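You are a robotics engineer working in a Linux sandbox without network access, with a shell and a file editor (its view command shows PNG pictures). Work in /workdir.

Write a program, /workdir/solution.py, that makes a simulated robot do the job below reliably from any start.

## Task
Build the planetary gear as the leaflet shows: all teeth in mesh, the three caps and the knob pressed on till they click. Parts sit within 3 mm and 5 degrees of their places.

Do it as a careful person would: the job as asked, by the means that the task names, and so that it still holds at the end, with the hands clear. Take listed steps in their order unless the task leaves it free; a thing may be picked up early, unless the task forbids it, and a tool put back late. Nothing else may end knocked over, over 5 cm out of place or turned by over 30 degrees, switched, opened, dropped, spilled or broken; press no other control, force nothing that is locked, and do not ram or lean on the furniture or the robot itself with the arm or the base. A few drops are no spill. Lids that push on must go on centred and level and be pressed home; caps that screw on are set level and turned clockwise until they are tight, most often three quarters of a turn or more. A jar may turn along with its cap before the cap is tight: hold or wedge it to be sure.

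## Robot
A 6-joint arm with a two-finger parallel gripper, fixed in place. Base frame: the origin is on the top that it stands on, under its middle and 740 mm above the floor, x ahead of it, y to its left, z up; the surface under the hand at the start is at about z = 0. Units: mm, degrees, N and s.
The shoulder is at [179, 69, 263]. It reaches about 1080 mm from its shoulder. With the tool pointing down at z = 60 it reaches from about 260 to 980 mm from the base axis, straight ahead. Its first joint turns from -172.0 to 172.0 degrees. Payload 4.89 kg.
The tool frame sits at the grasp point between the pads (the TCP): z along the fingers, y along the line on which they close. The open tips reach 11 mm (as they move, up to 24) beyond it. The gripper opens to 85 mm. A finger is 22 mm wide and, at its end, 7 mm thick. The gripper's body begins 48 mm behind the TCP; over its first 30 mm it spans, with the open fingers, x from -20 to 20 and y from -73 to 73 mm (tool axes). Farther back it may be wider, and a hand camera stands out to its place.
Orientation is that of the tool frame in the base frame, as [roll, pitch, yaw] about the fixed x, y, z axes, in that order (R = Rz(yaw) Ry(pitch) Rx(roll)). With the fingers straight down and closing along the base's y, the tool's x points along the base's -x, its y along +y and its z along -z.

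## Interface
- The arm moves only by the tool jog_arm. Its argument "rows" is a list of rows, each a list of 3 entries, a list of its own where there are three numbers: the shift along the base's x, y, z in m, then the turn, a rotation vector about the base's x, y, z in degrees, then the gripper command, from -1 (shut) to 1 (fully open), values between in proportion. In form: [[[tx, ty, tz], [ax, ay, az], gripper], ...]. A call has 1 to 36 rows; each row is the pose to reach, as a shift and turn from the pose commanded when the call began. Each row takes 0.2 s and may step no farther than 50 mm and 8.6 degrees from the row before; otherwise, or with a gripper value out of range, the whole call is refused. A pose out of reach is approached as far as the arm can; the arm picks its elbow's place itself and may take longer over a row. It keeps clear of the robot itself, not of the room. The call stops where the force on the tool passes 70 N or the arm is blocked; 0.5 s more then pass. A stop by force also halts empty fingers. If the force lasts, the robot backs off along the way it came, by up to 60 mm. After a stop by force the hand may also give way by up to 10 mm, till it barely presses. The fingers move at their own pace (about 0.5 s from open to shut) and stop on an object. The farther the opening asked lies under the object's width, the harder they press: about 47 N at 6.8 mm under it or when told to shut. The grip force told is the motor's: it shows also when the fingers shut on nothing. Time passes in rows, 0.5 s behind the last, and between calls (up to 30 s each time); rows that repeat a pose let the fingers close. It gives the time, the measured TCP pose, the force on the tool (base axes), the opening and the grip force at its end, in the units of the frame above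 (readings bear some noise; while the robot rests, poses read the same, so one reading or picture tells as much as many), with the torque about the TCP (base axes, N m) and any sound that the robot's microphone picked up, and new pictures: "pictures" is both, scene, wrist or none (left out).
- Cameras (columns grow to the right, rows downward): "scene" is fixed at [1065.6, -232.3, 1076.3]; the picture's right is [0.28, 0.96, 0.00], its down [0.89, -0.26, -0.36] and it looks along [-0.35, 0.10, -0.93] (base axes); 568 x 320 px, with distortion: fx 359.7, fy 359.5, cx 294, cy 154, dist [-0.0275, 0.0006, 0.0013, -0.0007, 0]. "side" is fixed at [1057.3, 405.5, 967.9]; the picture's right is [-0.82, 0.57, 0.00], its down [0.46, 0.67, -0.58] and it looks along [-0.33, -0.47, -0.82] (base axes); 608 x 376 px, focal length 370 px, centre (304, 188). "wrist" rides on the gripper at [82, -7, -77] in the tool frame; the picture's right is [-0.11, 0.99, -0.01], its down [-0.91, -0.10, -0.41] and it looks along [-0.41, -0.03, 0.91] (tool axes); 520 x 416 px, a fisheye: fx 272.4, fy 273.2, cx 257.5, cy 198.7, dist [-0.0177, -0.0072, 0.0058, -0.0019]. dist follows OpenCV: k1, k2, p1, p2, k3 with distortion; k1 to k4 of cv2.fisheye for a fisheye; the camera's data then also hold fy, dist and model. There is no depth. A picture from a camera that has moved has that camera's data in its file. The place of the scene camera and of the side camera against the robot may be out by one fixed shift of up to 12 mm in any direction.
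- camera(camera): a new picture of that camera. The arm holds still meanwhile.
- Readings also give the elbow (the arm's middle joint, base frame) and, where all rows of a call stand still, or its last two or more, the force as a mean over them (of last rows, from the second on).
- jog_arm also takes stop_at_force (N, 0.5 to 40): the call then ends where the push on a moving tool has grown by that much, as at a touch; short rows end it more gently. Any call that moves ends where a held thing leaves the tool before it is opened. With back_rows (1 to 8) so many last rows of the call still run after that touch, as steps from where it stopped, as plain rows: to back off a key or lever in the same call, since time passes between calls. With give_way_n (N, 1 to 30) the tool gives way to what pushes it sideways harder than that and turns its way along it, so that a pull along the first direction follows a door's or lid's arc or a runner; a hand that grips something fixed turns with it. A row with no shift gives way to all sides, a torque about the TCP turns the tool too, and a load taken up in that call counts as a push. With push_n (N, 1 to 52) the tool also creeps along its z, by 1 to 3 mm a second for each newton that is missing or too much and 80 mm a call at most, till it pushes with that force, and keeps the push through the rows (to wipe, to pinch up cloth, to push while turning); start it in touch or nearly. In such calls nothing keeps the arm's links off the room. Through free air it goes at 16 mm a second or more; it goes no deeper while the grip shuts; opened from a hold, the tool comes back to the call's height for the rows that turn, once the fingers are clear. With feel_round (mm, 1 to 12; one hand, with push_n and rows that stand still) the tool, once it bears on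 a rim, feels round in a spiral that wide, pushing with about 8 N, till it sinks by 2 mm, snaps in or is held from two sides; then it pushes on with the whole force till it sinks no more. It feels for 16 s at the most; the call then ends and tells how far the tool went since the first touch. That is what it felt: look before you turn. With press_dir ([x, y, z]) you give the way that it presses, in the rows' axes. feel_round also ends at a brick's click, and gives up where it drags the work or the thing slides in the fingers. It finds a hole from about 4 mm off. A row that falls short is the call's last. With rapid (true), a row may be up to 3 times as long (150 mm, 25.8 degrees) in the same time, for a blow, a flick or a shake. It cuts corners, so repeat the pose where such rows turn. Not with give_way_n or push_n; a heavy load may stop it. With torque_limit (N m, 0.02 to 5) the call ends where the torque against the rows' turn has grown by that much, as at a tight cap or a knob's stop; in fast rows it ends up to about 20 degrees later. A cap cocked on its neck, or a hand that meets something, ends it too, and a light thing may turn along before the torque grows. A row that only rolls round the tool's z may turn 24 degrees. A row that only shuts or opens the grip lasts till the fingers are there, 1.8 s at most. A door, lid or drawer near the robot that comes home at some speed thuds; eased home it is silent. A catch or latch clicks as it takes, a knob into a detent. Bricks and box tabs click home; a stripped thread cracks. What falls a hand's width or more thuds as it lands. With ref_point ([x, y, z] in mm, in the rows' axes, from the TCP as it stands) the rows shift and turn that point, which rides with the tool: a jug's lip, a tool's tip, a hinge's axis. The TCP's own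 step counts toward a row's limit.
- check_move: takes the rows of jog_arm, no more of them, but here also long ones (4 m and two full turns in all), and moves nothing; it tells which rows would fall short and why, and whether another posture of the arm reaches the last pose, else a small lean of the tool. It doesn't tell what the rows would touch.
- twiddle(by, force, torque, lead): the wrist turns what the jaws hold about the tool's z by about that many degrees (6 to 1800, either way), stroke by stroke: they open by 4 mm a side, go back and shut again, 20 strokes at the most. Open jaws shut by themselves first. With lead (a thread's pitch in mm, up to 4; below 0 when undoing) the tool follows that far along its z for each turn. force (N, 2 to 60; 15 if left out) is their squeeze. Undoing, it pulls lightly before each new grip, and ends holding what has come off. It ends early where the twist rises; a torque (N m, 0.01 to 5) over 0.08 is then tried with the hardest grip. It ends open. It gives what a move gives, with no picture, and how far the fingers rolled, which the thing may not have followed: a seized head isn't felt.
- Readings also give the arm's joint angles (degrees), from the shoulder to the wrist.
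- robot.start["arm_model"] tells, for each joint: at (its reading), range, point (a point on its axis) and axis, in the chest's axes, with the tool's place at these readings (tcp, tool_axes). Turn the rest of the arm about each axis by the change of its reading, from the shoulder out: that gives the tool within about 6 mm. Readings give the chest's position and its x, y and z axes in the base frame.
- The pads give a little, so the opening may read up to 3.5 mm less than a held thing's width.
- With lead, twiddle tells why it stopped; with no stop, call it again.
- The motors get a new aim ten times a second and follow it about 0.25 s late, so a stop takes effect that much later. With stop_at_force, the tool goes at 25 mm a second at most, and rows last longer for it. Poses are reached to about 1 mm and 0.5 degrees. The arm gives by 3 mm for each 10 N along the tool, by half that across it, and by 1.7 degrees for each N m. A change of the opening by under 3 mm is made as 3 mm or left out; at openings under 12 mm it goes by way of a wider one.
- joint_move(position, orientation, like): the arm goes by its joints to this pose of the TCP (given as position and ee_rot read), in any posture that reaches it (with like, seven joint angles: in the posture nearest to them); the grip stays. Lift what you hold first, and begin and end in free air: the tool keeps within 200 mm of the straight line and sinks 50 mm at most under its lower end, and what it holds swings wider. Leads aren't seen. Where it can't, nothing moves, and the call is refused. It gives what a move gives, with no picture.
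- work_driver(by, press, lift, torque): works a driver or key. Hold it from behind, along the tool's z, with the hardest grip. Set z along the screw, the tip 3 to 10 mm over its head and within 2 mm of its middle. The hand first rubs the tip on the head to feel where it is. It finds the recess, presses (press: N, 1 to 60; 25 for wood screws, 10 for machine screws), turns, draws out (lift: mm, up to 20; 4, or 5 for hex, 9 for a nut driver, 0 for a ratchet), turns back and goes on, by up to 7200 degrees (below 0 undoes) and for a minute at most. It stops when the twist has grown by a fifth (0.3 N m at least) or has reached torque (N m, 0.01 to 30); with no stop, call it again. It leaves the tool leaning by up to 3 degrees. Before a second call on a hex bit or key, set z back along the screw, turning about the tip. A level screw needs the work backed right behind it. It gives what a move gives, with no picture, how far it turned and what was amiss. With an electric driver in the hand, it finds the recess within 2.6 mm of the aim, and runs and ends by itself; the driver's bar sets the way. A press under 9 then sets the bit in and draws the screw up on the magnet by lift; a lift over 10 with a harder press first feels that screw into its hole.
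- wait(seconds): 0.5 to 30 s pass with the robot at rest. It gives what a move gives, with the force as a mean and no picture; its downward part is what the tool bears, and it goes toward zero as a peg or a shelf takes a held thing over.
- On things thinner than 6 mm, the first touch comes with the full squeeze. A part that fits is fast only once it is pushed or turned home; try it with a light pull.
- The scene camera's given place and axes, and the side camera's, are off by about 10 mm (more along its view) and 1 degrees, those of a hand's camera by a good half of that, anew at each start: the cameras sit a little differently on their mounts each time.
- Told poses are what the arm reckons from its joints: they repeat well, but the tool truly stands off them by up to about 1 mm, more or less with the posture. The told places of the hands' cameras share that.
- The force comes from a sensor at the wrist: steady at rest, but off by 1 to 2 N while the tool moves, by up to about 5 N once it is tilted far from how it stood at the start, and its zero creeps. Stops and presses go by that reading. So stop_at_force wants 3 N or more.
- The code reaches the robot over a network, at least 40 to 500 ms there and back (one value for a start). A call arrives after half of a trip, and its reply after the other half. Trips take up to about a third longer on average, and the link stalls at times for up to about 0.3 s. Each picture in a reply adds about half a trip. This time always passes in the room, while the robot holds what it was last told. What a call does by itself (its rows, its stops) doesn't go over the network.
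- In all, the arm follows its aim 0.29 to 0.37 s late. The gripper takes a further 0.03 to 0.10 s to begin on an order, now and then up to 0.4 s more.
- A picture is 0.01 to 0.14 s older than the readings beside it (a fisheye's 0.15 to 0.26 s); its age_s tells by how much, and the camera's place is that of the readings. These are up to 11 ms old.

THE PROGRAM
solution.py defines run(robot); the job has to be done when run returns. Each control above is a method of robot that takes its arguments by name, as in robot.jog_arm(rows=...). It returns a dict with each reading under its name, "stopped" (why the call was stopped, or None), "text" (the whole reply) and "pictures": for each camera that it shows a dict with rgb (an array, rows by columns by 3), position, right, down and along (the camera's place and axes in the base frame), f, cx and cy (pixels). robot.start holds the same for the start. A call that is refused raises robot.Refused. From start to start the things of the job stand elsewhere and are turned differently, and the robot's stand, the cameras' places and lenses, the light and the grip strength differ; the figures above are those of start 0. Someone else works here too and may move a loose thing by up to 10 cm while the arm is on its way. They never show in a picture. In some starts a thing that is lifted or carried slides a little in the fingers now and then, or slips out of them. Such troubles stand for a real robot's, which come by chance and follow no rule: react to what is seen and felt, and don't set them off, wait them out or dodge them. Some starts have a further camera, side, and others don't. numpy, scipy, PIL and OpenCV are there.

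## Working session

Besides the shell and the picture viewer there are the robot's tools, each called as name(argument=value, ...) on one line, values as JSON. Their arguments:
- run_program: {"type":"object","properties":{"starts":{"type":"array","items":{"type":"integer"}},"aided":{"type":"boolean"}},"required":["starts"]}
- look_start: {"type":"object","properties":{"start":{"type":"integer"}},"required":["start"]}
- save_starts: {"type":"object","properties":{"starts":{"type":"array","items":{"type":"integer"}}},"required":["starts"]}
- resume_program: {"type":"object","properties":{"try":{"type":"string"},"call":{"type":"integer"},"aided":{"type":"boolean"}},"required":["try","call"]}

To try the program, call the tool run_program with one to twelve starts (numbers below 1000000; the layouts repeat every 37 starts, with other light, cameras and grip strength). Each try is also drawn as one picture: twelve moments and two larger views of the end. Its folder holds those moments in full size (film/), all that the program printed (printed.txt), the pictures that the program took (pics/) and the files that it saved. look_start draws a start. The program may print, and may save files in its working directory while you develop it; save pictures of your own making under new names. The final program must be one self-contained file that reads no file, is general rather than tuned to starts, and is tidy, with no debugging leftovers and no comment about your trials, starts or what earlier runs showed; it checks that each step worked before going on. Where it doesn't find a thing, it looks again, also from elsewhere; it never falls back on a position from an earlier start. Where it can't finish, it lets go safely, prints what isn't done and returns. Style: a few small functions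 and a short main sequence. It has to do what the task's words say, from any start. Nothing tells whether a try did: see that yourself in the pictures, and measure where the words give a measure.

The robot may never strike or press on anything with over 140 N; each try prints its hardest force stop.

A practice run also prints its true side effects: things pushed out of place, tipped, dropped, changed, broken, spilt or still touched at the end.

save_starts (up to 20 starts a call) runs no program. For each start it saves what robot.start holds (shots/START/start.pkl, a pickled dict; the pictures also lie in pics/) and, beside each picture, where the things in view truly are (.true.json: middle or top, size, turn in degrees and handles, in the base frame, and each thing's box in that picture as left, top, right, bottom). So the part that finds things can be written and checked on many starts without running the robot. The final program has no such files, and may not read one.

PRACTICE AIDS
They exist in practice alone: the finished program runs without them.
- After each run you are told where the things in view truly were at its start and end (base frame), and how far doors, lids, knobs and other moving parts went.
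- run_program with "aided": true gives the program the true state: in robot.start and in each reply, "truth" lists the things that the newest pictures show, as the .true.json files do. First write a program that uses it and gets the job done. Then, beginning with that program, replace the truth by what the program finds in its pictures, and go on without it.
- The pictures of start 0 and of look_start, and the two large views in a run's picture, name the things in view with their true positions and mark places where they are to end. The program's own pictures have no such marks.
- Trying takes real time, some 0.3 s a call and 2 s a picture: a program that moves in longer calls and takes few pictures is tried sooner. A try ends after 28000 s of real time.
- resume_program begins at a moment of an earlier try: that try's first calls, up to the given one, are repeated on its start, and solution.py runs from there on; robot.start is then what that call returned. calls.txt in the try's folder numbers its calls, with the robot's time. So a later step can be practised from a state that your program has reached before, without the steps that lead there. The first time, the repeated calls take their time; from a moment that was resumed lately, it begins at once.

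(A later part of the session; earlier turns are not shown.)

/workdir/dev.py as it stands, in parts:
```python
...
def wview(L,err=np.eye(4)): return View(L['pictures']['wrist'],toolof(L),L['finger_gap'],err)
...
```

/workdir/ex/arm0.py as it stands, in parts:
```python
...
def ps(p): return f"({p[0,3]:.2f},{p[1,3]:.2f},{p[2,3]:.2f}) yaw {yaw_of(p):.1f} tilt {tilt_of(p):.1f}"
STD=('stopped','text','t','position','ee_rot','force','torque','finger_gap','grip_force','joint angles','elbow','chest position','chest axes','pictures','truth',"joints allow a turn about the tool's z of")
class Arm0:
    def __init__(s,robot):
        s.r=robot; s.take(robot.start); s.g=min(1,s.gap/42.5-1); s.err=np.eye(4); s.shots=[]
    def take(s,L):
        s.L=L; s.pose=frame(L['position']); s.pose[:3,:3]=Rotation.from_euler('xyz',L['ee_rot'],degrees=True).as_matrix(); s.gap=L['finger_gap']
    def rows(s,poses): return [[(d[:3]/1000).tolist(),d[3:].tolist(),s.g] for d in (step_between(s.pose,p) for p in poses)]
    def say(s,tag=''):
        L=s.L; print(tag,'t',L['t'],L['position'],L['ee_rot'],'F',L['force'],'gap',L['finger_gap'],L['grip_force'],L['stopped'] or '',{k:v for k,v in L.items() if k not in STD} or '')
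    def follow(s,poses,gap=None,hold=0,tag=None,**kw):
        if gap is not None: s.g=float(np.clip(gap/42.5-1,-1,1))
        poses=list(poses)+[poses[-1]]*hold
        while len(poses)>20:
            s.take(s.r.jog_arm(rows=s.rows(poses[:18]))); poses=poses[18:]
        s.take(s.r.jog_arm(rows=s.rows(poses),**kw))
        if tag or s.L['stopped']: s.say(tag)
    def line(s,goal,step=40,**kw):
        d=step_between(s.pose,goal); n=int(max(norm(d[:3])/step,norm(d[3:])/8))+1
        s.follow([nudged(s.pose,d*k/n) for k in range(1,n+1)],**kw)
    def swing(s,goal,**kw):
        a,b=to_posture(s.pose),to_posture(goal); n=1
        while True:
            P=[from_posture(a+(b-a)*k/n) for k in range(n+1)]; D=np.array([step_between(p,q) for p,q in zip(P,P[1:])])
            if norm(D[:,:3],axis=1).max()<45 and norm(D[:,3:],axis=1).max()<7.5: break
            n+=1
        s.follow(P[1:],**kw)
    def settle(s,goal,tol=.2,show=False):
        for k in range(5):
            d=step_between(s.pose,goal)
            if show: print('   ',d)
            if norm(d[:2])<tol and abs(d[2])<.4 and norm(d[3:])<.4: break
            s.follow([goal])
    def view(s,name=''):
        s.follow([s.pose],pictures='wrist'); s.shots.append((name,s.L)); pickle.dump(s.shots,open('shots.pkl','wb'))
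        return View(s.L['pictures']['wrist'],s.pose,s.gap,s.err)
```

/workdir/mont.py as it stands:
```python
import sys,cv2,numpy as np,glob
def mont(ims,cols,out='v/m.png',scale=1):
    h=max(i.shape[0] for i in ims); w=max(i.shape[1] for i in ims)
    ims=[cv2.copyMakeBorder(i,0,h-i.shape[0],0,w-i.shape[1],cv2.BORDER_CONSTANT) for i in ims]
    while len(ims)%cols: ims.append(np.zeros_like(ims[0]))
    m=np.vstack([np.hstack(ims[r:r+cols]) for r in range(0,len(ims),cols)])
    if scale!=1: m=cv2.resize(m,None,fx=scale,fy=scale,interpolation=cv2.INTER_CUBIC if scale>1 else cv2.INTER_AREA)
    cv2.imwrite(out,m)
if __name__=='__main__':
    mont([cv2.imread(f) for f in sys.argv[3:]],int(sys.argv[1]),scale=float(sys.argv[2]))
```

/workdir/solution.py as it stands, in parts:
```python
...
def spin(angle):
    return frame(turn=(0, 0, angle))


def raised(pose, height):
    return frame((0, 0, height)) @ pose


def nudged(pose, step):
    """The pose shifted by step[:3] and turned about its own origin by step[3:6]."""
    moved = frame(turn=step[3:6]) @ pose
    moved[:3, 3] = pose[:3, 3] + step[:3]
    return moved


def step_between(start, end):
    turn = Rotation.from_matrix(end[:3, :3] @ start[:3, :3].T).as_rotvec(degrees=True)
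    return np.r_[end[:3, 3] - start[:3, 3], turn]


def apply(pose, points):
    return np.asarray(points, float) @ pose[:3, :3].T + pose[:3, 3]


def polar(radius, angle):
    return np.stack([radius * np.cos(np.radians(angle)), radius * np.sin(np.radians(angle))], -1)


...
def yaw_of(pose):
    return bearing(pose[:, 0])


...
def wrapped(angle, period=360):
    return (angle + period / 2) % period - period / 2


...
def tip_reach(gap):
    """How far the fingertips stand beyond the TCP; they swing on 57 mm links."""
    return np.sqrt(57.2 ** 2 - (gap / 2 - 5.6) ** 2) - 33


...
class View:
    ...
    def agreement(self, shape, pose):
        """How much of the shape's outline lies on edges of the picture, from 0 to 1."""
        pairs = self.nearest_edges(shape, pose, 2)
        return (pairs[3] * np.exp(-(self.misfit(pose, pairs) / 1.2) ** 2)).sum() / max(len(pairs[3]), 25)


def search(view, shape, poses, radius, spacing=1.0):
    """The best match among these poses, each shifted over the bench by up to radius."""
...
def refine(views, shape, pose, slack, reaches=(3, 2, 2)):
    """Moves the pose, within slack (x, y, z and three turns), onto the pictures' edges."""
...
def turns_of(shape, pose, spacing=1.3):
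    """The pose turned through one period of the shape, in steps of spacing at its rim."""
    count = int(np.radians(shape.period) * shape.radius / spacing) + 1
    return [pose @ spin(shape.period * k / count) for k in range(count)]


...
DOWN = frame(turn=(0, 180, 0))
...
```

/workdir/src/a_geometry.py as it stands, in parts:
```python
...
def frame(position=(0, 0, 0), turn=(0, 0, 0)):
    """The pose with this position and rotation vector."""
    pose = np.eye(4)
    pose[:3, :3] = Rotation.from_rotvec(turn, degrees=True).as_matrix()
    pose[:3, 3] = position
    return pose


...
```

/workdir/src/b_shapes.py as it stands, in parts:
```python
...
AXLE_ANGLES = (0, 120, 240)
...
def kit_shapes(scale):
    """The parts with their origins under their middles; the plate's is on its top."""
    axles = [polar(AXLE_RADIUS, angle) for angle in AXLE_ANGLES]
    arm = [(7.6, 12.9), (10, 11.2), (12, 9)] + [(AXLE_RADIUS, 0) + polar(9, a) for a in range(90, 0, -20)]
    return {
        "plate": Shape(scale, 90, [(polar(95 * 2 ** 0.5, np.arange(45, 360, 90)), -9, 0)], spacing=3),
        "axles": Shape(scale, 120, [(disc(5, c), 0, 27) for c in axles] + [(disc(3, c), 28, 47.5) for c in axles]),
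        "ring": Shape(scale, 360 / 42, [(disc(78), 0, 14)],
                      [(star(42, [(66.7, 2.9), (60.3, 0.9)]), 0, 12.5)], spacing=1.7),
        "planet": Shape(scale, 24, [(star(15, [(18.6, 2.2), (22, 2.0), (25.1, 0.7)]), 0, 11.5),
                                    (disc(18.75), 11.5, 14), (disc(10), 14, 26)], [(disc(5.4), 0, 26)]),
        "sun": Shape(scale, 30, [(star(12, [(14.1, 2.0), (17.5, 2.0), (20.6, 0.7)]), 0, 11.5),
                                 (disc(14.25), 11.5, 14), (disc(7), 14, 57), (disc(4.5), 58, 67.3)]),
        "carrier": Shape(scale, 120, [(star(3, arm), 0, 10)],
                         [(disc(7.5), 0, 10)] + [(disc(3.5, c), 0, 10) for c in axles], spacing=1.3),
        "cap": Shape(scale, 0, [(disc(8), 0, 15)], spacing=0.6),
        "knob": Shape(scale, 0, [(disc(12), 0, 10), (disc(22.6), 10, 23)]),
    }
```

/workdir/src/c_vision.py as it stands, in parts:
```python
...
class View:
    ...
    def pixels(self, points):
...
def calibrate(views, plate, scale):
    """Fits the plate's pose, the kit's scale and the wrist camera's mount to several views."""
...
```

```bash
cd /workdir; head -32 runs/005_start33/printed.txt | cut -c1-420
```

```text
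[-60.81 280.22 336.2    0.    -0.   -60.91] [ 0. -0.  0. -0. -0. -0.]
[-60, 790, 0, 20, 0, -60] [ 659.42 -770.22   69.8 ] {'every row is in reach': '', 'truth': [{'name': 'ring gear', 'centre': [457.0, -206.0, 2.0], 'size': [165.0, 165.0, 15.0], 'yaw': 110.0, 'tilt': 0, 'foot_top_z': [-5.0, 10.0]}, {'name': 'planet gear', 'centre': [455.0, -616.0, 9.0], 'size': [53.0, 53.0, 28.0], 'yaw': 29.0, 'tilt': 0, 'foot_top_z': [-5.0, 22.0]}, {'name': 'planet gear', 'centre': [448.0, -765.0, 9.0
[-60, 800, 0, 20, 0, -60] [ 664.42 -778.88   69.8 ] {'every row is in reach': '', 'truth': [{'name': 'ring gear', 'centre': [457.0, -206.0, 2.0], 'size': [165.0, 165.0, 15.0], 'yaw': 110.0, 'tilt': 0, 'foot_top_z': [-5.0, 10.0]}, {'name': 'planet gear', 'centre': [455.0, -616.0, 9.0], 'size': [53.0, 53.0, 28.0], 'yaw': 29.0, 'tilt': 0, 'foot_top_z': [-5.0, 22.0]}, {'name': 'planet gear', 'centre': [448.0, -765.0, 9.0
[-60, 810, 0, 20, 0, -60] [ 669.42 -787.54   69.8 ] {'every row is in reach': '', 'truth': [{'name': 'ring gear', 'centre': [457.0, -206.0, 2.0], 'size': [165.0, 165.0, 15.0], 'yaw': 110.0, 'tilt': 0, 'foot_top_z': [-5.0, 10.0]}, {'name': 'planet gear', 'centre': [455.0, -616.0, 9.0], 'size': [53.0, 53.0, 28.0], 'yaw': 29.0, 'tilt': 0, 'foot_top_z': [-5.0, 22.0]}, {'name': 'planet gear', 'centre': [448.0, -765.0, 9.0
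[-60, 815, 0, 20, 0, -60] [ 671.92 -791.87   69.8 ] {'every row is in reach': '', 'truth': [{'name': 'ring gear', 'centre': [457.0, -206.0, 2.0], 'size': [165.0, 165.0, 15.0], 'yaw': 110.0, 'tilt': 0, 'foot_top_z': [-5.0, 10.0]}, {'name': 'planet gear', 'centre': [455.0, -616.0, 9.0], 'size': [53.0, 53.0, 28.0], 'yaw': 29.0, 'tilt': 0, 'foot_top_z': [-5.0, 22.0]}, {'name': 'planet gear', 'centre': [448.0, -765.0, 9.0
[-60, 200, 0, 0, 0, -60] [ 326.05 -192.81   21.  ] {'every row is in reach': '', 'truth': [{'name': 'ring gear', 'centre': [457.0, -206.0, 2.0], 'size': [165.0, 165.0, 15.0], 'yaw': 110.0, 'tilt': 0, 'foot_top_z': [-5.0, 10.0]}, {'name': 'planet gear', 'centre': [455.0, -616.0, 9.0], 'size': [53.0, 53.0, 28.0], 'yaw': 29.0, 'tilt': 0, 'foot_top_z': [-5.0, 22.0]}, {'name': 'planet gear', 'centre': [448.0, -765.0, 9.0]
[-60, 170, 0, 0, 0, -60] [ 311.05 -166.83   21.  ] {'every row is in reach': '', 'truth': [{'name': 'ring gear', 'centre': [457.0, -206.0, 2.0], 'size': [165.0, 165.0, 15.0], 'yaw': 110.0, 'tilt': 0, 'foot_top_z': [-5.0, 10.0]}, {'name': 'planet gear', 'centre': [455.0, -616.0, 9.0], 'size': [53.0, 53.0, 28.0], 'yaw': 29.0, 'tilt': 0, 'foot_top_z': [-5.0, 22.0]}, {'name': 'planet gear', 'centre': [448.0, -765.0, 9.0]
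[-60, 150, 0, 0, 0, -60] [ 301.05 -149.51   21.  ] {'every row is in reach': '', 'truth': [{'name': 'ring gear', 'centre': [457.0, -206.0, 2.0], 'size': [165.0, 165.0, 15.0], 'yaw': 110.0, 'tilt': 0, 'foot_top_z': [-5.0, 10.0]}, {'name': 'planet gear', 'centre': [455.0, -616.0, 9.0], 'size': [53.0, 53.0, 28.0], 'yaw': 29.0, 'tilt': 0, 'foot_top_z': [-5.0, 22.0]}, {'name': 'planet gear', 'centre': [448.0, -765.0, 9.0]
[-60, 130, 0, 0, 0, -60] [ 291.05 -132.19   21.  ] {'would fall short': "row 1 (row 1: the arm would meet the robot's body; short by 36.0 mm and 0.0 degrees; no clear posture reaches the last pose from here; it does with the tool turned by [-15.0, 0.0, 0.0] degrees about the base axes)", 'truth': [{'name': 'ring gear', 'centre': [457.0, -206.0, 2.0], 'size': [165.0, 165.0, 15.0], 'yaw': 110.0, 'tilt': 0, 'foot_top_z'
[-60, 120, 0, 0, 0, -60] [ 286.05 -123.53   21.  ] {'would fall short': "row 1 (row 1: the arm would meet the robot's body; short by 48.0 mm and 0.0 degrees; no clear posture reaches the last pose from here; it does with the tool turned by [-15.0, 0.0, 0.0] degrees about the base axes)", 'truth': [{'name': 'ring gear', 'centre': [457.0, -206.0, 2.0], 'size': [165.0, 165.0, 15.0], 'yaw': 110.0, 'tilt': 0, 'foot_top_z'
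[-60, 200, 30, -20, 0, -90] [ 281.65 -115.9    31.39] {'every row is in reach': '', 'truth': [{'name': 'ring gear', 'centre': [457.0, -206.0, 2.0], 'size': [165.0, 165.0, 15.0], 'yaw': 110.0, 'tilt': 0, 'foot_top_z': [-5.0, 10.0]}, {'name': 'planet gear', 'centre': [455.0, -616.0, 9.0], 'size': [53.0, 53.0, 28.0], 'yaw': 29.0, 'tilt': 0, 'foot_top_z': [-5.0, 22.0]}, {'name': 'planet gear', 'centre': [448.0, -765.0, 9
[-60, 170, 30, -20, 0, -90] [266.65 -89.92  31.39] {'every row is in reach': '', 'truth': [{'name': 'ring gear', 'centre': [457.0, -206.0, 2.0], 'size': [165.0, 165.0, 15.0], 'yaw': 110.0, 'tilt': 0, 'foot_top_z': [-5.0, 10.0]}, {'name': 'planet gear', 'centre': [455.0, -616.0, 9.0], 'size': [53.0, 53.0, 28.0], 'yaw': 29.0, 'tilt': 0, 'foot_top_z': [-5.0, 22.0]}, {'name': 'planet gear', 'centre': [448.0, -765.0, 9.0]
[-60, 150, 30, -20, 0, -90] [256.65 -72.6   31.39] {'every row is in reach': '', 'truth': [{'name': 'ring gear', 'centre': [457.0, -206.0, 2.0], 'size': [165.0, 165.0, 15.0], 'yaw': 110.0, 'tilt': 0, 'foot_top_z': [-5.0, 10.0]}, {'name': 'planet gear', 'centre': [455.0, -616.0, 9.0], 'size': [53.0, 53.0, 28.0], 'yaw': 29.0, 'tilt': 0, 'foot_top_z': [-5.0, 22.0]}, {'name': 'planet gear', 'centre': [448.0, -765.0, 9.0]
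[-60, 130, 30, -20, 0, -90] [246.65 -55.28  31.39] {'would fall short': "row 1 (row 1: the arm would meet the robot's body; short by 35.0 mm and 3.0 degrees; no clear posture reaches the last pose from here; it does with the tool turned by [-13.0, -7.0, 0.0] degrees about the base axes)", 'truth': [{'name': 'ring gear', 'centre': [457.0, -206.0, 2.0], 'size': [165.0, 165.0, 15.0], 'yaw': 110.0, 'tilt': 0, 'foot_top_z
(330, -450, 150)
    [-0.1 -0.6  0.3 -0.2 -0.1 -0.1]
    [-0.3  0.6 -0.6  0.  -0.  -0.1]
    [ 0.3 -0.3  0.6  0.  -0.  -0.1]
    [-0.4  0.5 -0.5 -0.  -0.   0.5]
    [ 0.4 -0.1 -0.1  0.  -0.  -0.1]
(330, -452, 150)
    [ 0.   0.1 -0.2  0.  -0.  -0.1]
(330, -452, 100)
    [ 0.   0.2 -0.2  0.  -0.1 -0.1]
(250, -250, 60)
    [ 0.1 -0.2 -0.4  0.3  0.2  0.5]
    [ 0.2  0.1  0.6 -0.2 -0.1 -0.2]
    [ 0.   0.2 -0.4  0.2  0.1 -0.2]
table t 30.0 [150.1, -480.3, 18.6] [-179.7, 0.3, -179.7] F [0.0, -0.1, 1.2] gap 0.0 27.0 stopped in row 9: the force on the tool changed by as much as was asked; the commanded pose now lies on the row's line, as far along as the tool got {'stopped in row 9': "the force on the tool changed by as much as was asked; the commanded pose now lies on the row's line, as far along as the tool got"}
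    t 31.4 [150.1, -480.3, 18.6] [-179.6, 0.3, -179.7] F [0.1, 0.4, 0.9] gap 0.0 27.1  {'mean force': [-0.19, 0.37, 0.88]}
   tip z -5.32521409709409
table t 41.6 [149.9, -480.4, 19.0] [179.9, 0.0, 179.8] F [-1.0, -0.5, 1.0] gap 19.9 0.0 stopped in row 8: the force on the tool changed by as much as was asked; the commanded pose now lies on the row's line, as far along as the tool got {'stopped in row 8': "the force on the tool changed by as much as was asked; the commanded pose now lies on the row's line, as far along as the tool got"}
```

```bash
cd /workdir; cat > t2.py <<'E'
from dev import *
S=pickle.load(open('runs/004_start33/shots.pkl','rb'))
for n,L in S[:16]: print(L['position'],L['ee_rot'],L['mean force'],L['pictures']['wrist']['age_s'])
V=[wview(L) for n,L in S]
plate,s,err=calibrate(V[:16],frame((300,-517,5),(0,0,1)),1.04)
ims=[]
for i,p in ((24,(200,-610,0)),(23,(200,-610,0)),(17,(210,-420,0))):
    v=wview(S[i][1],err); u=v.pixels(p); img=v.lens['rgb'][...,::-1].copy(); img=(255*(img/255.)**.7).astype(np.uint8)
    ims.append(cv2.warpAffine(img,np.array([[-.2,0,u[0]+45],[0,-.2,u[1]+45]]),(450,450),flags=cv2.INTER_CUBIC|cv2.WARP_INVERSE_MAP))
mont(ims,3)
E
python3 t2.py
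```

```text
[319.9, -519.8, 74.7] [-180.0, 0.0, 180.0] [0.16, -0.57, -0.02] 0.178
[370.7, -519.5, 110.3] [-180.0, -0.1, -179.9] [-0.15, 0.05, 0.29] 0.189
[319.9, -520.1, 70.4] [-180.0, -20.2, -180.0] [-0.83, 0.6, 0.44] 0.179
[290.2, -520.0, 70.4] [180.0, 20.0, -179.9] [0.73, -1.33, -0.59] 0.17
[320.0, -519.5, 75.0] [-179.8, 0.0, -90.1] [-0.25, 0.1, 0.36] 0.168
[320.1, -470.1, 110.0] [-179.7, 0.0, -90.1] [-0.37, 0.04, 0.1] 0.179
[320.0, -520.2, 69.7] [-179.9, -20.1, -90.1] [0.56, -0.45, 1.98] 0.182
[320.1, -549.5, 70.2] [179.9, 19.9, -90.1] [-0.53, 0.22, -0.75] 0.196
[319.8, -519.5, 74.5] [-180.0, 0.0, 90.0] [-0.41, -0.49, -0.24] 0.171
[320.3, -570.1, 110.3] [-180.0, 0.0, 90.0] [-0.78, -0.04, 0.27] 0.173
[320.4, -520.0, 70.4] [-179.8, -20.1, 90.0] [-0.78, 0.06, -0.7] 0.195
[320.1, -489.7, 70.0] [-180.0, 20.0, 90.1] [-0.36, -0.11, 2.42] 0.176
[320.1, -520.1, 75.1] [179.9, -0.1, -0.1] [-0.3, 0.25, 0.01] 0.187
[270.3, -519.7, 109.9] [179.9, -0.1, 0.0] [-0.5, 0.15, 0.56] 0.189
[320.3, -519.6, 70.2] [179.8, -20.1, 0.0] [0.59, -1.49, 0.07] 0.168
[350.4, -520.1, 70.0] [-179.9, 20.0, -0.1] [-1.51, 0.52, 0.97] 0.183
```

View /workdir/v/m.png

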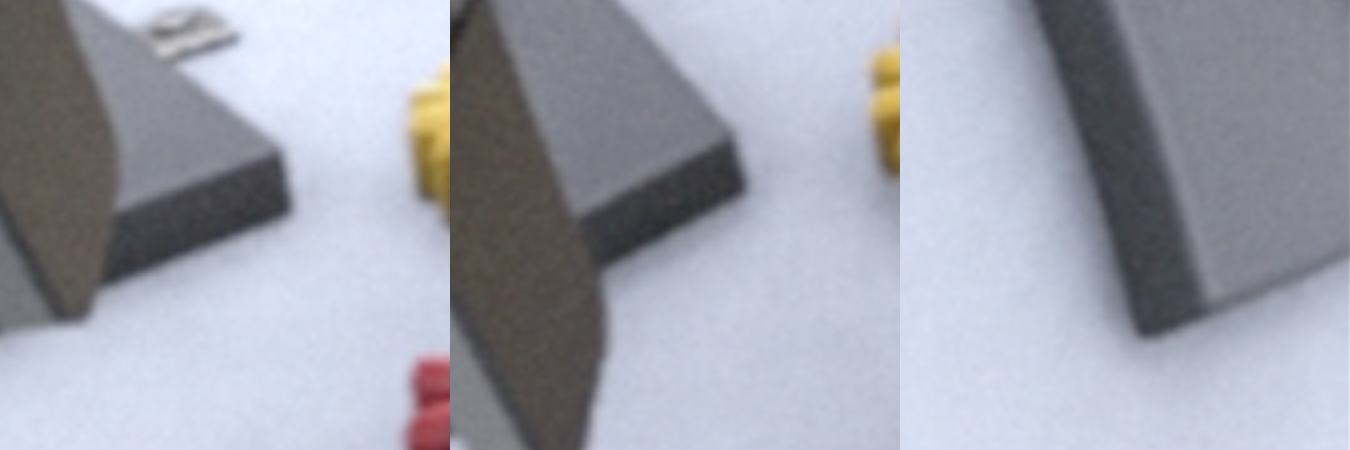

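```bash
cd /workdir; sed -i 's/np.arange(45, 360, 90)), -9, 0)\]/np.arange(45, 360, 90)), -10.3, -1)]/' src/b_shapes.py
python3 - <<'E'
s=open('/workdir/ex/arm0.py').read()
s=s.replace("s.take(robot.start);","s.take(robot.start); s.aim=s.pose;").replace("step_between(s.pose,p) for p in poses","step_between(s.aim,p) for p in poses")
s=s.replace("s.take(s.r.jog_arm(rows=s.rows(poses[:18]))); poses=poses[18:]","s.jog(poses[:18]); poses=poses[18:]").replace("s.take(s.r.jog_arm(rows=s.rows(poses),**kw))","s.jog(poses,**kw)")
s=s.replace("    def say(s","""    def jog(s,poses,**kw):
        s.take(s.r.jog_arm(rows=s.rows(poses),**kw)); d=step_between(poses[-1],s.pose)
        s.aim=nudged(poses[-1],d*.5) if norm(d)<2 and not s.L['stopped'] else s.pose
    def say(s""").replace("L['stopped'] or '',{k:v for k,v in L.items() if k not in STD}","(L['stopped'] or '')[:45],{k:v for k,v in L.items() if k not in STD and 'stopped' not in k}")
s=s.replace("s.follow([s.pose],pictures","s.follow([s.aim],pictures")
open('/workdir/ex/arm0.py','w').write(s)
E
cat > ex/e4.py <<'E'
def run(robot):
    a=Arm0(robot); a.err=frame((-1.34,3.0,-0.9),(.42,0,-.07)); s=1.058; K=kit_shapes(s); plate=frame((301.82,-519.4,7.55),(0,0,1.7)); table=plate[2,3]-12*s
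    def truth(kind,p):
        T=[t for t in a.L['truth'] if kind in t['name'] and (kind!='planet' or 'gear' in t['name'])]
        if T: t=min(T,key=lambda t:norm(np.array(t['centre'][:2])-p[:2,3])); return (t['centre'],t['yaw'],t['tilt'],t['foot_top_z'])
    G={'ring':(69,17.7,5.5),'planet':(0,20,15.5),'sun':(0,14,28),'carrier':(27,18,1.5),'cap':(0,16,3),'knob':(0,45.5,9)}
    def pick(kind,xy,yaw):
        off,w,tip=G[kind]; a.line(raised(a.pose,125-a.pose[2,3]))
        a.swing(frame((*xy,table+120),(0,0,yaw))@frame((40 if kind!='carrier' else -90,0,0))@DOWN,gap=85); v=a.view(kind)
        P=refine([v],K[kind],search(v,K[kind],turns_of(K[kind],frame((*xy,table))),5),(5,5,0,0,0,5))
        def grasp(P):
            h=tip*s+tip_reach(w*s)
            if kind=='ring':
                y=yaw+wrapped(yaw_of(P)+180/42-90-yaw,360/42); return frame(P[:3,3],(0,0,y))@frame((0,off*s,h))@DOWN
            if kind=='carrier':
                y=yaw+wrapped(yaw_of(P)+180-yaw,120); return frame(P[:3,3],(0,0,y))@frame((-38*s,0,h+1),(0,-6,0))@DOWN
            return frame(P[:3,3]+(0,0,h),(0,0,yaw))@DOWN
        a.swing(raised(grasp(P),K[kind].height-tip+12),gap=w*s+22); v2=a.view(kind)
        P=refine([v,v2],K[kind],P,(5,5,1,0,0,5)); print(kind,ps(P),v2.agreement(K[kind],P),truth(kind,P))
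        g=grasp(P); a.line(g,step=12); a.follow([g],gap=0,hold=1,tag='grip'); held=inv(a.pose)@P
        a.line(raised(g,70 if kind not in('knob','carrier','cap') else 100),step=20); return check(kind,held)
    def check(kind,held):
        v=a.view('held '+kind); P=refine([v],K[kind],a.pose@held,(2,2,.3,.5,.5,3)); print('  in hand',step_between(a.pose@held,P),round(v.agreement(K[kind],P),2),ps(P),truth(kind,P),a.gap,a.L['grip_force'])
        return inv(a.pose)@P
    def put(kind,held,seat,above,yaw,press=0):
        per=K[kind].period or .01; goal=seat@inv(held); d=wrapped(yaw+180-yaw_of(goal)); seat=seat@spin(d-wrapped(d,per))
        a.swing(raised(seat@inv(held),max(above+25,a.pose[2,3]-goal[2,3]))); a.line(raised(seat@inv(held),above+5),step=15)
        held=check(kind,held); goal=seat@inv(held); a.line(raised(goal,above+2)); a.settle(raised(goal,above+2))
        a.line(raised(goal,-4),step=2.6,stop_at_force=6,tag='down'); print('   left',step_between(goal,a.pose))
        if press:
            for k in range(6):
                a.take(robot.jog_arm(rows=[[[0,0,-.003],[0,0,0],a.g]])); a.say('press'); 
            a.take(robot.jog_arm(rows=[[[0,0,.012],[0,0,0],a.g]])); a.say('back'); a.aim=a.pose
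        a.follow([a.aim],gap=a.gap+10,hold=1,tag='open'); a.line(raised(a.pose,60),step=15); a.follow([a.aim],gap=85); v=a.view('seated '+kind)
        P=refine([v],K[kind],seat,(1,1,1,0,0,5)); print('  seated',step_between(seat,P),round(v.agreement(K[kind],P),2),ps(P),truth(kind,P)); return P
    ring=put('ring',pick('ring',(457,-206),-60),plate,48*s,-28.3)
    for ang,xy in zip(AXLE_ANGLES,[(455,-616),(448,-765),(189,-663)]):
        th=yaw_of(plate)+ang; seat=frame(apply(plate,[*polar(40.5*s,ang),0]),(0,0,th+(yaw_of(ring)-th)*42/15))
        P=put('planet',pick('planet',xy,-30),seat,47*s,-60)
    put('sun',pick('sun',(120,-625),-60),frame(plate[:3,3],(0,0,th+15-(yaw_of(P)-th-180)*15/12)),22*s,-60)
    put('carrier',pick('carrier',(395,-894),-30),raised(plate,27*s),41*s,-60)
    for ang,xy in zip(AXLE_ANGLES,[(272,-314),(358,-380),(296,-378)]):
        put('cap',pick('cap',xy,-90),plate@frame((*polar(40.5*s,ang),37*s)),10*s,ang,press=1)
    put('knob',pick('knob',(308,-782),-60),raised(plate,58*s),10*s,-60,press=1)
    a.line(raised(a.pose,80))
E
cat src/[a-d]_*.py ex/arm0.py ex/e4.py > solution.py
```

```text
(no output)
```

run_program(starts=[33], aided=true)

```text
start 33: the program ran to its end; ended at 364 s after 245 calls; force stops 1, the hardest at 78 N; side effects: none; picture: runs/006_start33/film.png
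truly, at the start (base frame, mm): ring gear middle [457.0, -206.0, 2.0], turned 110.0 degrees; planet gear middle [455.0, -616.0, 9.0], turned 29.0 degrees; planet gear middle [448.0, -765.0, 9.0], turned -167.0 degrees; planet gear middle [189.0, -663.0, 9.0], turned 51.0 degrees; sun gear middle [120.0, -625.0, 31.0], turned 75.0 degrees; planet carrier middle [398.0, -904.0, 0.0], turned -161.0 degrees; axle cap middle [296.0, -378.0, 3.0], turned -100.0 degrees; axle cap middle [272.0, -314.0, 3.0], turned -3.0 degrees; axle cap middle [358.0, -380.0, 3.0], turned 15.0 degrees; drive knob middle [308.0, -782.0, 8.0], turned 86.0 degrees; gear leaflet middle [595.0, -522.0, 133.0], turned -88.0 degrees
truly, at the end (base frame, mm): ring gear middle [302.0, -519.0, 15.0], turned 140.0 degrees; planet gear middle [345.0, -518.0, 21.0], turned -4.0 degrees; planet gear middle [279.0, -482.0, 21.0], turned 163.0 degrees; planet gear middle [244.0, -604.0, 22.0], turned -95.0 degrees; sun gear middle [302.0, -519.0, 44.0], turned 69.0 degrees; planet carrier middle [296.0, -528.0, 41.0], turned 152.0 degrees; axle cap middle [281.0, -557.0, 55.0], turned -131.0 degrees; axle cap middle [324.0, -517.0, 54.0], turned 88.0 degrees; axle cap middle [279.0, -482.0, 56.0], turned -126.0 degrees; drive knob middle [302.0, -519.0, 82.0], turned 88.0 degrees; gear leaflet middle [595.0, -522.0, 133.0], turned -88.0 degrees
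8 N'}
back t 316.8 [280.3, -559.0, 70.1] [179.8, -0.6, 64.7] F [-3.4, -4.7, 5.2] gap 16.4 38.2  {'stops so far': '1, the hardest at 78 N'}
open t 318.7 [280.2, -559.0, 70.1] [179.8, -0.6, 64.7] F [0.3, -1.0, 1.0] gap 26.5 0.1  {'mean force': [0.3, -0.84, 1.1], 'stops so far': '1, the hardest at 78 N'}
  seated [-0.76 -1.34 -2.2  -0.    0.   -5.21] 0.39 (280.75,-558.47,44.49) yaw -32.1 tilt 0.0 ([281.0, -557.0, 55.0], -131.0, 0, [46.0, 63.0])
knob (308.35,-782.45,-5.55) yaw 0.6 tilt 0.0 0.39132462245791494 ([308.0, -782.0, 8.0], 86.0, 0, [-5.0, 20.0])
grip t 334.0 [308.5, -782.8, 25.3] [180.0, 0.3, 120.1] F [-0.7, -0.9, 0.2] gap 47.7 37.5  {'stops so far': '1, the hardest at 78 N'}
  in hand [ 1.05 -1.66 -0.95 -1.2  -0.46  5.39] 0.39 (308.84,-783.25,93.21) yaw 6.0 tilt 0.9 ([308.0, -781.0, 107.0], 86.0, 0, [94.0, 120.0]) 47.7 37.8
  in hand [ 0.35 -0.2  -0.56  0.08 -0.45 -1.77] 0.38 (302.48,-519.38,84.33) yaw 4.2 tilt 0.7 ([301.0, -517.0, 99.0], 86.0, 1, [86.0, 112.0]) 47.7 37.8
down t 349.5 [301.1, -518.7, 110.1] [-179.7, -1.1, 121.6] F [0.4, -0.4, 0.4] gap 47.7 37.6 stopped in row 4: the force on the tool chang {'stops so far': '1, the hardest at 78 N'}
   left [ 0.03 -0.17  8.81 -0.07  0.02 -0.16]
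press t 350.6 [301.1, -519.0, 110.1] [-179.7, -1.0, 121.6] F [0.1, 1.1, 7.6] gap 47.7 37.6  {'stops so far': '1, the hardest at 78 N'}
press t 351.6 [301.2, -519.2, 110.1] [-179.7, -1.0, 121.6] F [-0.7, 2.9, 15.2] gap 47.7 37.4  {'stops so far': '1, the hardest at 78 N'}
press t 352.6 [301.1, -519.2, 110.0] [-179.8, -0.8, 121.6] F [-0.3, 3.6, 21.7] gap 47.7 37.9  {'stops so far': '1, the hardest at 78 N'}
press t 353.7 [301.1, -519.2, 110.0] [-179.8, -0.7, 121.6] F [-0.6, 5.4, 29.1] gap 47.7 37.7  {'stops so far': '1, the hardest at 78 N'}
press t 354.8 [301.2, -519.4, 109.9] [-179.8, -0.7, 121.6] F [-1.2, 7.2, 36.1] gap 47.7 37.8  {'stops so far': '1, the hardest at 78 N'}
press t 355.8 [301.9, -519.9, 99.2] [-179.8, -0.8, 121.6] F [2.4, -1.1, 17.1] gap 47.7 38.0  {'heard': 'snap', 'stops so far': '1, the hardest at 78 N'}
back t 356.9 [301.8, -519.4, 103.3] [-179.8, -0.4, 121.6] F [3.7, -3.3, -2.7] gap 47.7 37.4  {'stops so far': '1, the hardest at 78 N'}
open t 358.4 [301.0, -518.8, 104.6] [-179.9, -1.1, 121.6] F [0.3, -0.8, -0.4] gap 58.4 0.2  {'mean force': [0.9, -0.97, -0.66], 'stops so far': '1, the hardest at 78 N'}
  seated [ 0.11 -0.5  -0.15 -0.   -0.   -1.06] 0.39 (301.93,-519.90,68.77) yaw 4.8 tilt 0.0 ([302.0, -519.0, 82.0], 88.0, 0, [69.0, 95.0])
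```

```bash
cd /workdir; head -95 runs/006_start33/printed.txt | cut -c1-190
```

```text
ring (457.77,-206.64,-4.86) yaw 6.7 tilt 0.0 0.3844628539125943 ([457.0, -206.0, 2.0], 110.0, 0, [-5.0, 10.0])
grip t 11.1 [521.8, -172.3, 24.9] [179.9, 0.3, 118.1] F [-0.6, -0.5, 0.2] gap 18.5 38.1  
  in hand [-0.11 -0.42 -0.07 -0.45 -0.22 -0.41] 0.4 (457.49,-206.77,65.43) yaw 6.3 tilt 0.3 ([457.0, -206.0, 72.0], 110.0, 0, [64.0, 80.0]) 18.5 37.2
  in hand [-0.09 -0.31 -0.03  0.04 -0.   -0.18] 0.38 (301.58,-519.54,63.32) yaw 35.9 tilt 0.2 ([302.0, -519.0, 70.0], 140.0, 0, [62.0, 78.0]) 18.5 37.8
down t 33.6 [340.8, -457.3, 37.5] [-179.8, -0.1, 147.9] F [-0.9, -0.6, 1.1] gap 18.5 38.0 stopped in row 5: the force on the tool chang 
   left [ 0.36 -0.17  0.12 -0.28  0.08 -0.07]
open t 35.0 [340.8, -457.2, 37.4] [-179.8, -0.1, 147.9] F [-0.8, -0.2, 1.2] gap 28.8 0.0  {'mean force': [-0.89, -0.07, 1.0]}
  seated [ 0.46  0.24  0.72 -0.   -0.    0.39] 0.34 (302.28,-519.16,8.27) yaw 36.4 tilt 0.0 ([302.0, -519.0, 15.0], 140.0, 0, [8.0, 22.0])
planet (454.86,-616.29,-5.18) yaw 4.8 tilt 0.0 0.34243718305461945 ([455.0, -616.0, 9.0], 29.0, 0, [-5.0, 22.0])
grip t 49.7 [455.1, -615.5, 34.8] [179.9, 0.1, 150.0] F [0.1, -0.6, 0.0] gap 21.2 38.4  
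  in hand [ 0.18  1.02 -1.01 -0.23 -1.67  0.31] 0.37 (455.24,-615.77,64.61) yaw 5.1 tilt 1.7 ([455.0, -615.0, 77.0], 29.0, 0, [63.0, 91.0]) 21.2 38.7
  in hand [ 0.06 -0.06  0.02 -0.35  0.39 -0.46] 0.34 (344.87,-518.30,62.55) yaw -21.4 tilt 0.8 ([345.0, -518.0, 75.0], 3.0, 2, [60.0, 90.0]) 21.2 38.0
down t 68.9 [344.7, -519.3, 61.3] [179.9, -1.3, 123.9] F [0.8, -0.6, -0.6] gap 21.6 37.9 stopped in row 1: the force on the tool chang 
   left [-0.57 -0.08 12.8  -0.12 -0.23 -0.23]
open t 70.3 [344.4, -519.3, 62.2] [179.9, -1.3, 123.9] F [-0.3, 0.7, 0.3] gap 31.9 0.0  {'mean force': [-0.17, 0.55, 0.04]}
  seated [-0.36 -0.45  0.79 -0.   -0.   -1.61] 0.12 (344.29,-518.58,8.34) yaw -22.8 tilt 0.0 ([345.0, -518.0, 35.0], 2.0, 3, [19.0, 50.0])
planet (448.67,-765.62,-5.22) yaw 0.9 tilt 0.0 0.3414702873634462 ([448.0, -765.0, 9.0], -167.0, 0, [-5.0, 22.0])
grip t 85.9 [447.9, -765.8, 35.2] [179.8, 0.0, 150.1] F [-0.1, -0.1, 0.4] gap 20.4 37.9  
  in hand [-0.12 -0.56 -0.06 -0.31 -0.88  0.2 ] 0.36 (449.81,-766.01,64.21) yaw 1.1 tilt 1.0 ([449.0, -765.0, 78.0], -167.0, 0, [64.0, 92.0]) 20.4 38.0
  in hand [ 0.15  0.43  0.62 -0.37 -0.56  0.18] 0.33 (279.59,-482.74,63.32) yaw -20.8 tilt 0.6 ([279.0, -482.0, 77.0], 171.0, 1, [62.0, 91.0]) 20.4 37.4
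down t 105.9 [280.2, -484.1, 61.0] [-179.7, -1.3, 127.7] F [0.0, -0.9, -0.5] gap 20.4 38.3 stopped in row 1: the force on the tool chang 
   left [ 0.62 -0.64 13.58 -0.26 -0.07  0.08]
open t 107.3 [280.2, -484.1, 60.9] [-179.7, -1.4, 127.7] F [-0.3, -0.3, -0.3] gap 30.9 0.1  {'mean force': [-0.29, -0.32, -0.19]}
  seated [ 0.28 -0.88  0.88  0.    0.    0.07] 0.12 (279.59,-483.82,8.43) yaw -21.1 tilt 0.0 ([279.0, -483.0, 35.0], 171.0, 4, [19.0, 51.0])
planet (188.45,-664.19,-4.84) yaw 2.6 tilt 0.0 0.3399992607534767 ([189.0, -663.0, 9.0], 51.0, 0, [-5.0, 22.0])
grip t 121.8 [188.4, -664.3, 35.3] [180.0, 0.0, 149.9] F [-0.4, 0.0, 0.4] gap 20.8 37.3  
  in hand [ 0.25 -0.5  -0.44 -0.49 -1.02 -0.1 ] 0.34 (188.66,-664.24,65.32) yaw 2.5 tilt 1.1 ([189.0, -663.0, 79.0], 50.0, 0, [65.0, 93.0]) 20.8 37.9
None t 126.4 [282.4, -557.0, 122.1] [180.0, -1.2, 126.4] F [0.0, 0.1, 0.0] gap 0.0 27.4 stopped in row 4: the held thing left the too 
  in hand [ 0.25  0.95 -0.45  1.83 -1.3   1.62] 0.06 (281.28,-556.34,62.28) yaw -19.3 tilt 2.5 ([244.0, -604.0, 22.0], -95.0, 176, [6.0, 38.0]) 0.0 26.9
down t 135.5 [282.8, -556.6, 80.0] [-177.8, -0.3, 124.5] F [-0.9, 0.9, 5.0] gap 0.0 26.5 stopped in row 1: the force on the tool passe {'stops so far': '1, the hardest at 78 N'}
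   left [ 0.22  0.32 31.42 -0.07 -0.06 -0.07]
open t 137.3 [282.7, -556.5, 79.9] [-177.8, -0.1, 124.5] F [-0.6, -0.2, 0.9] gap 10.1 0.1  {'mean force': [-0.58, -0.4, 0.85], 'stops so far': '1, the hardest at 78 N'}
  seated [ 0.19 -1.08 -0.65  0.    0.   -3.09] 0.07 (281.69,-558.21,6.90) yaw -24.3 tilt 0.0 ([244.0, -604.0, 22.0], -95.0, 176, [6.0, 38.0])
sun (119.79,-626.36,-5.61) yaw 15.5 tilt 0.0 0.35487313124499487 ([120.0, -625.0, 31.0], 75.0, 0, [-5.0, 67.0])
grip t 152.1 [119.7, -626.5, 48.6] [179.8, 0.1, 119.6] F [0.3, 0.6, 3.9] gap 14.7 37.6  {'stops so far': '1, the hardest at 78 N'}
  in hand [ 0.32 -0.11  0.17 -0.51 -0.11 -0.04] 0.35 (120.13,-626.55,64.06) yaw 15.8 tilt 0.4 ([120.0, -626.0, 100.0], 76.0, 0, [64.0, 136.0]) 14.7 37.7
  in hand [-0.26  0.2   0.33  0.21 -0.03 -0.57] 0.3 (301.17,-519.91,36.00) yaw 3.6 tilt 0.2 ([301.0, -519.0, 72.0], 64.0, 0, [36.0, 108.0]) 14.7 38.0
down t 163.7 [301.9, -519.9, 61.7] [179.5, -0.2, 109.3] F [-0.6, -0.2, 1.5] gap 14.7 38.5 stopped in row 12: the force on the tool chan {'stops so far': '1, the hardest at 78 N'}
   left [ 0.19 -0.05  0.45  0.07 -0.22  0.35]
open t 165.1 [301.9, -519.9, 61.7] [179.5, -0.2, 109.3] F [-0.5, -0.1, 0.8] gap 24.4 0.1  {'mean force': [-0.61, -0.13, 0.87], 'stops so far': '1, the hardest at 78 N'}
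  seated [ 0.51 -0.44 -0.46 -0.    0.    0.56] 0.29 (302.33,-519.84,7.09) yaw 4.8 tilt 0.0 ([302.0, -519.0, 44.0], 65.0, 0, [8.0, 80.0])
carrier (394.62,-893.90,-5.44) yaw 48.6 tilt 0.0 0.5886131465783799 ([398.0, -904.0, 0.0], -161.0, 0, [-5.0, 5.0])
grip t 180.1 [354.5, -886.1, 21.5] [179.8, 6.1, 168.3] F [0.1, 0.1, 1.0] gap 19.1 37.8  {'stops so far': '1, the hardest at 78 N'}
  in hand [ 0.02 -0.11 -0.22  0.02 -0.76 -0.34] 0.6 (395.60,-893.49,94.14) yaw 48.9 tilt 0.7 ([398.0, -904.0, 100.0], -161.0, 0, [94.0, 106.0]) 19.1 37.4
  in hand [ 0.11 -0.34  0.06 -0.25 -0.22 -0.08] 0.62 (302.26,-520.08,84.97) yaw 1.6 tilt 0.5 ([296.0, -528.0, 91.0], 152.0, 0, [85.0, 96.0]) 19.1 37.4
down t 199.0 [280.5, -485.3, 75.8] [180.0, 5.4, 121.7] F [0.7, -1.3, 1.4] gap 19.1 37.7 stopped in row 15: the force on the tool chan {'stops so far': '1, the hardest at 78 N'}
   left [ 0.31 -0.43 11.82 -0.31 -0.21 -0.1 ]
open t 200.4 [280.0, -484.7, 75.9] [179.9, 4.9, 121.7] F [-0.7, -0.8, 1.0] gap 29.6 0.1  {'mean force': [-0.16, -0.8, 0.95], 'stops so far': '1, the hardest at 78 N'}
  seated [-0.74  0.23 -0.67  0.    0.   -0.41] 0.11 (301.08,-519.17,35.44) yaw 1.3 tilt 0.0 ([297.0, -529.0, 49.0], 152.0, 6, [38.0, 61.0])
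cap (272.23,-315.58,-6.24) yaw 1.6 tilt 0.0 0.6473046111735947 ([272.0, -314.0, 3.0], -3.0, 0, [-5.0, 12.0])
grip t 214.3 [272.4, -315.8, 21.0] [180.0, -0.1, 90.3] F [0.4, -0.8, 0.2] gap 16.8 37.8  {'stops so far': '1, the hardest at 78 N'}
  in hand [-0.11 -1.28 -0.87 -1.19 -0.05 -0.66] 0.59 (272.21,-316.76,92.69) yaw 0.4 tilt 1.4 ([272.0, -314.0, 103.0], -3.0, 0, [94.0, 112.0]) 16.8 37.5
  in hand [ 0.31 -0.07 -0.14 -0.03  0.16  0.55] 0.1 (345.13,-517.85,62.13) yaw 91.4 tilt 0.1 ([338.0, -516.0, 121.0], 68.0, 3, [112.0, 130.0]) 14.5 31.7
down t 226.8 [343.6, -517.8, 78.6] [-179.9, -1.3, 179.2] F [-0.1, -0.7, 1.2] gap 14.5 31.7 stopped in row 6: the force on the tool chang {'stops so far': '1, the hardest at 78 N'}
   left [-0.19 -0.04  3.63 -0.08  0.17 -0.25]
press t 227.9 [343.6, -517.8, 78.6] [-179.9, -1.3, 179.3] F [-1.1, 1.6, 8.4] gap 14.5 32.0  {'stops so far': '1, the hardest at 78 N'}
press t 229.0 [343.6, -518.0, 78.5] [-179.8, -1.3, 179.3] F [-1.9, 3.4, 15.2] gap 14.5 31.5  {'stops so far': '1, the hardest at 78 N'}
press t 230.0 [343.6, -518.1, 78.4] [-179.9, -1.3, 179.3] F [-2.6, 6.3, 22.9] gap 14.5 31.8  {'stops so far': '1, the hardest at 78 N'}
press t 231.1 [343.6, -518.1, 78.4] [-179.9, -1.3, 179.3] F [-3.5, 8.5, 30.6] gap 14.5 31.2  {'stops so far': '1, the hardest at 78 N'}
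press t 232.1 [343.6, -518.2, 78.4] [-179.9, -1.3, 179.3] F [-4.3, 10.7, 38.0] gap 14.5 31.7  {'stops so far': '1, the hardest at 78 N'}
press t 233.2 [343.5, -518.1, 78.4] [-179.7, -1.2, 179.3] F [-3.4, 10.1, 44.5] gap 14.5 31.5  {'stops so far': '1, the hardest at 78 N'}
back t 234.2 [343.5, -518.1, 78.5] [-179.7, -1.2, 179.3] F [-0.1, 1.3, 15.1] gap 14.5 31.5  {'stops so far': '1, the hardest at 78 N'}
open t 235.9 [343.5, -518.0, 78.4] [-179.9, -1.3, 179.2] F [0.1, -0.9, 0.8] gap 23.9 0.2  {'mean force': [0.05, -0.58, 0.95], 'stops so far': '1, the hardest at 78 N'}
  seated [-4.05 -1.42  2.08 -0.    0.    9.12] 0.24 (340.60,-519.55,48.78) yaw 99.7 tilt 0.0 ([336.0, -519.0, 64.0], 66.0, 8, [54.0, 74.0])
cap (358.26,-381.29,-5.94) yaw -1.8 tilt 0.0 0.6236619959676524 ([358.0, -380.0, 3.0], 15.0, 0, [-5.0, 12.0])
grip t 251.2 [358.0, -381.3, 21.0] [179.9, 0.0, 90.4] F [-0.6, -0.5, 0.7] gap 16.4 38.1  {'stops so far': '1, the hardest at 78 N'}
  in hand [-0.18 -1.   -0.48 -1.   -0.13 -1.58] 0.44 (358.48,-382.35,94.38) yaw -3.9 tilt 1.1 ([358.0, -380.0, 104.0], 14.0, 0, [95.0, 112.0]) 16.4 37.9
  in hand [-0.36  0.05 -0.5  -0.3   0.02  0.15] 0.48 (279.18,-483.56,61.46) yaw -153.8 tilt 0.6 ([280.0, -484.0, 72.0], -136.0, 1, [63.0, 80.0]) 16.4 37.9
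down t 269.9 [279.6, -483.5, 86.3] [179.9, -0.9, -60.2] F [0.2, -1.0, 1.4] gap 16.4 38.2 stopped in row 3: the force on the tool chang {'stops so far': '1, the hardest at 78 N'}
   left [-0.34  0.08 11.67 -0.27  0.16 -0.04]
press t 270.9 [279.5, -483.5, 86.0] [179.9, -0.8, -60.2] F [-0.4, 0.9, 7.0] gap 16.4 37.5  {'stops so far': '1, the hardest at 78 N'}
press t 272.0 [279.7, -483.7, 85.3] [179.9, -0.8, -60.2] F [0.0, 2.0, 13.9] gap 16.4 38.1  {'stops so far': '1, the hardest at 78 N'}
press t 273.0 [280.1, -484.0, 84.6] [-180.0, -0.9, -60.2] F [0.7, 1.4, 19.2] gap 16.8 38.1  {'stops so far': '1, the hardest at 78 N'}
press t 274.1 [280.0, -484.0, 84.4] [179.9, -1.1, -60.2] F [-0.4, 4.4, 27.1] gap 16.8 37.6  {'stops so far': '1, the hardest at 78 N'}
press t 275.2 [279.5, -483.1, 75.2] [179.9, -1.1, -60.1] F [-1.3, 1.2, 11.5] gap 16.8 38.2  {'stops so far': '1, the hardest at 78 N'}
press t 276.2 [279.3, -482.9, 73.3] [179.9, -1.1, -60.1] F [-1.4, 2.3, 14.4] gap 16.8 38.3  {'stops so far': '1, the hardest at 78 N'}
back t 277.3 [279.6, -483.5, 79.8] [179.9, -0.9, -60.1] F [-0.1, -0.2, 0.3] gap 16.8 37.8  {'stops so far': '1, the hardest at 78 N'}
open t 278.7 [279.5, -483.6, 80.0] [179.9, -0.9, -60.2] F [-0.3, -0.8, 0.4] gap 27.3 0.0  {'mean force': [-0.3, -0.93, 0.48], 'stops so far': '1, the hardest at 78 N'}
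  seated [-1.33  1.37 -2.02  0.   -0.    0.99] 0.43 (277.98,-481.57,44.68) yaw -152.8 tilt 0.0 ([279.0, -482.0, 56.0], -126.0, 0, [48.0, 65.0])
cap (296.35,-379.22,-5.70) yaw 3.0 tilt 0.0 0.5199500496213698 ([296.0, -378.0, 3.0], -100.0, 0, [-5.0, 12.0])
grip t 296.6 [296.6, -379.7, 21.5] [179.9, 0.2, 90.3] F [0.5, -0.8, 0.6] gap 16.4 37.8  {'stops so far': '1, the hardest at 78 N'}
  in hand [ 0.68 -0.03 -0.43 -0.2  -0.13  0.37] 0.41 (296.83,-379.05,93.97) yaw 3.4 tilt 0.2 ([297.0, -378.0, 103.0], -101.0, 0, [95.0, 112.0]) 16.4 37.6
  in hand [-0.4  -0.58 -0.77 -0.81  0.36 -4.84] 0.51 (281.20,-557.67,61.91) yaw -31.7 tilt 1.3 ([282.0, -556.0, 72.0], -131.0, 0, [63.0, 80.0]) 16.4 37.4
down t 309.2 [280.5, -558.5, 74.2] [-179.8, -0.8, 64.7] F [0.1, -1.1, 1.0] gap 16.4 37.7 stopped in row 7: the force on the tool chang {'stops so far': '1, the hardest at 78 N'}
   left [-0.62 -1.24 -0.89 -0.02  0.17 -0.15]
press t 310.3 [280.6, -558.4, 74.0] [-179.9, -0.5, 64.6] F [-1.6, -2.4, 6.2] gap 16.4 37.3  {'stops so far': '1, the hardest at 78 N'}
press t 311.3 [280.6, -558.5, 73.9] [-179.9, -0.5, 64.6] F [-1.8, -0.4, 13.8] gap 16.4 38.4  {'stops so far': '1, the hardest at 78 N'}
press t 312.5 [280.7, -558.5, 73.0] [-179.9, -0.5, 64.7] F [-2.9, 1.8, 19.9] gap 16.4 37.5  {'heard': 'snap', 'stops so far': '1, the hardest at 78 N'}
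press t 313.6 [280.5, -558.6, 73.0] [179.9, -0.6, 64.7] F [-2.8, 4.0, 26.5] gap 16.4 37.9  {'stops so far': '1, the hardest at 78 N'}
press t 314.6 [280.4, -558.7, 71.0] [179.8, -0.7, 64.8] F [-3.2, 4.3, 29.9] gap 16.4 37.5  {'stops so far': '1, the hardest at 78 N'}
press t 315.7 [280.3, -559.0, 70.1] [179.9, -0.6, 64.7] F [-5.2, 4.6, 34.4] gap 16.4 37.8  {'stops so far': '1, the hardest at 78 N'}
back t 316.8 [280.3, -559.0, 70.1] [179.8, -0.6, 64.7] F [-3.4, -4.7, 5.2] gap 16.4 38.2  {'stops so far': '1, the hardest at 78 N'}
open t 318.7 [280.2, -559.0, 70.1] [179.8, -0.6, 64.7] F [0.3, -1.0, 1.0] gap 26.5 0.1  {'mean force': [0.3, -0.84, 1.1], 'stops so far': '1, the hardest at 78 N'}
  seated [-0.76 -1.34 -2.2  -0.    0.   -5.21] 0.39 (280.75,-558.47,44.49) yaw -32.1 tilt 0.0 ([281.0, -557.0, 55.0], -131.0, 0, [46.0, 63.0])
knob (308.35,-782.45,-5.55) yaw 0.6 tilt 0.0 0.39132462245791494 ([308.0, -782.0, 8.0], 86.0, 0, [-5.0, 20.0])
```

```bash
cd /workdir; cat > t3.py <<'E'
from dev import *
S=pickle.load(open('runs/006_start33/shots.pkl','rb'))
ims=[]
for i in (3,4,8,19,23,28,32,33,38,43,48,49):
    n,L=S[i]; im=cv2.resize(L['pictures']['wrist']['rgb'][130:416,110:410,::-1],None,fx=1.5,fy=1.5,interpolation=cv2.INTER_CUBIC); cv2.putText(im,f'{i} {n}',(3,16),0,.6,(0,0,255),2); ims.append(im)
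mont(ims,4)
E
python3 t3.py
```

```text
(no output)
```

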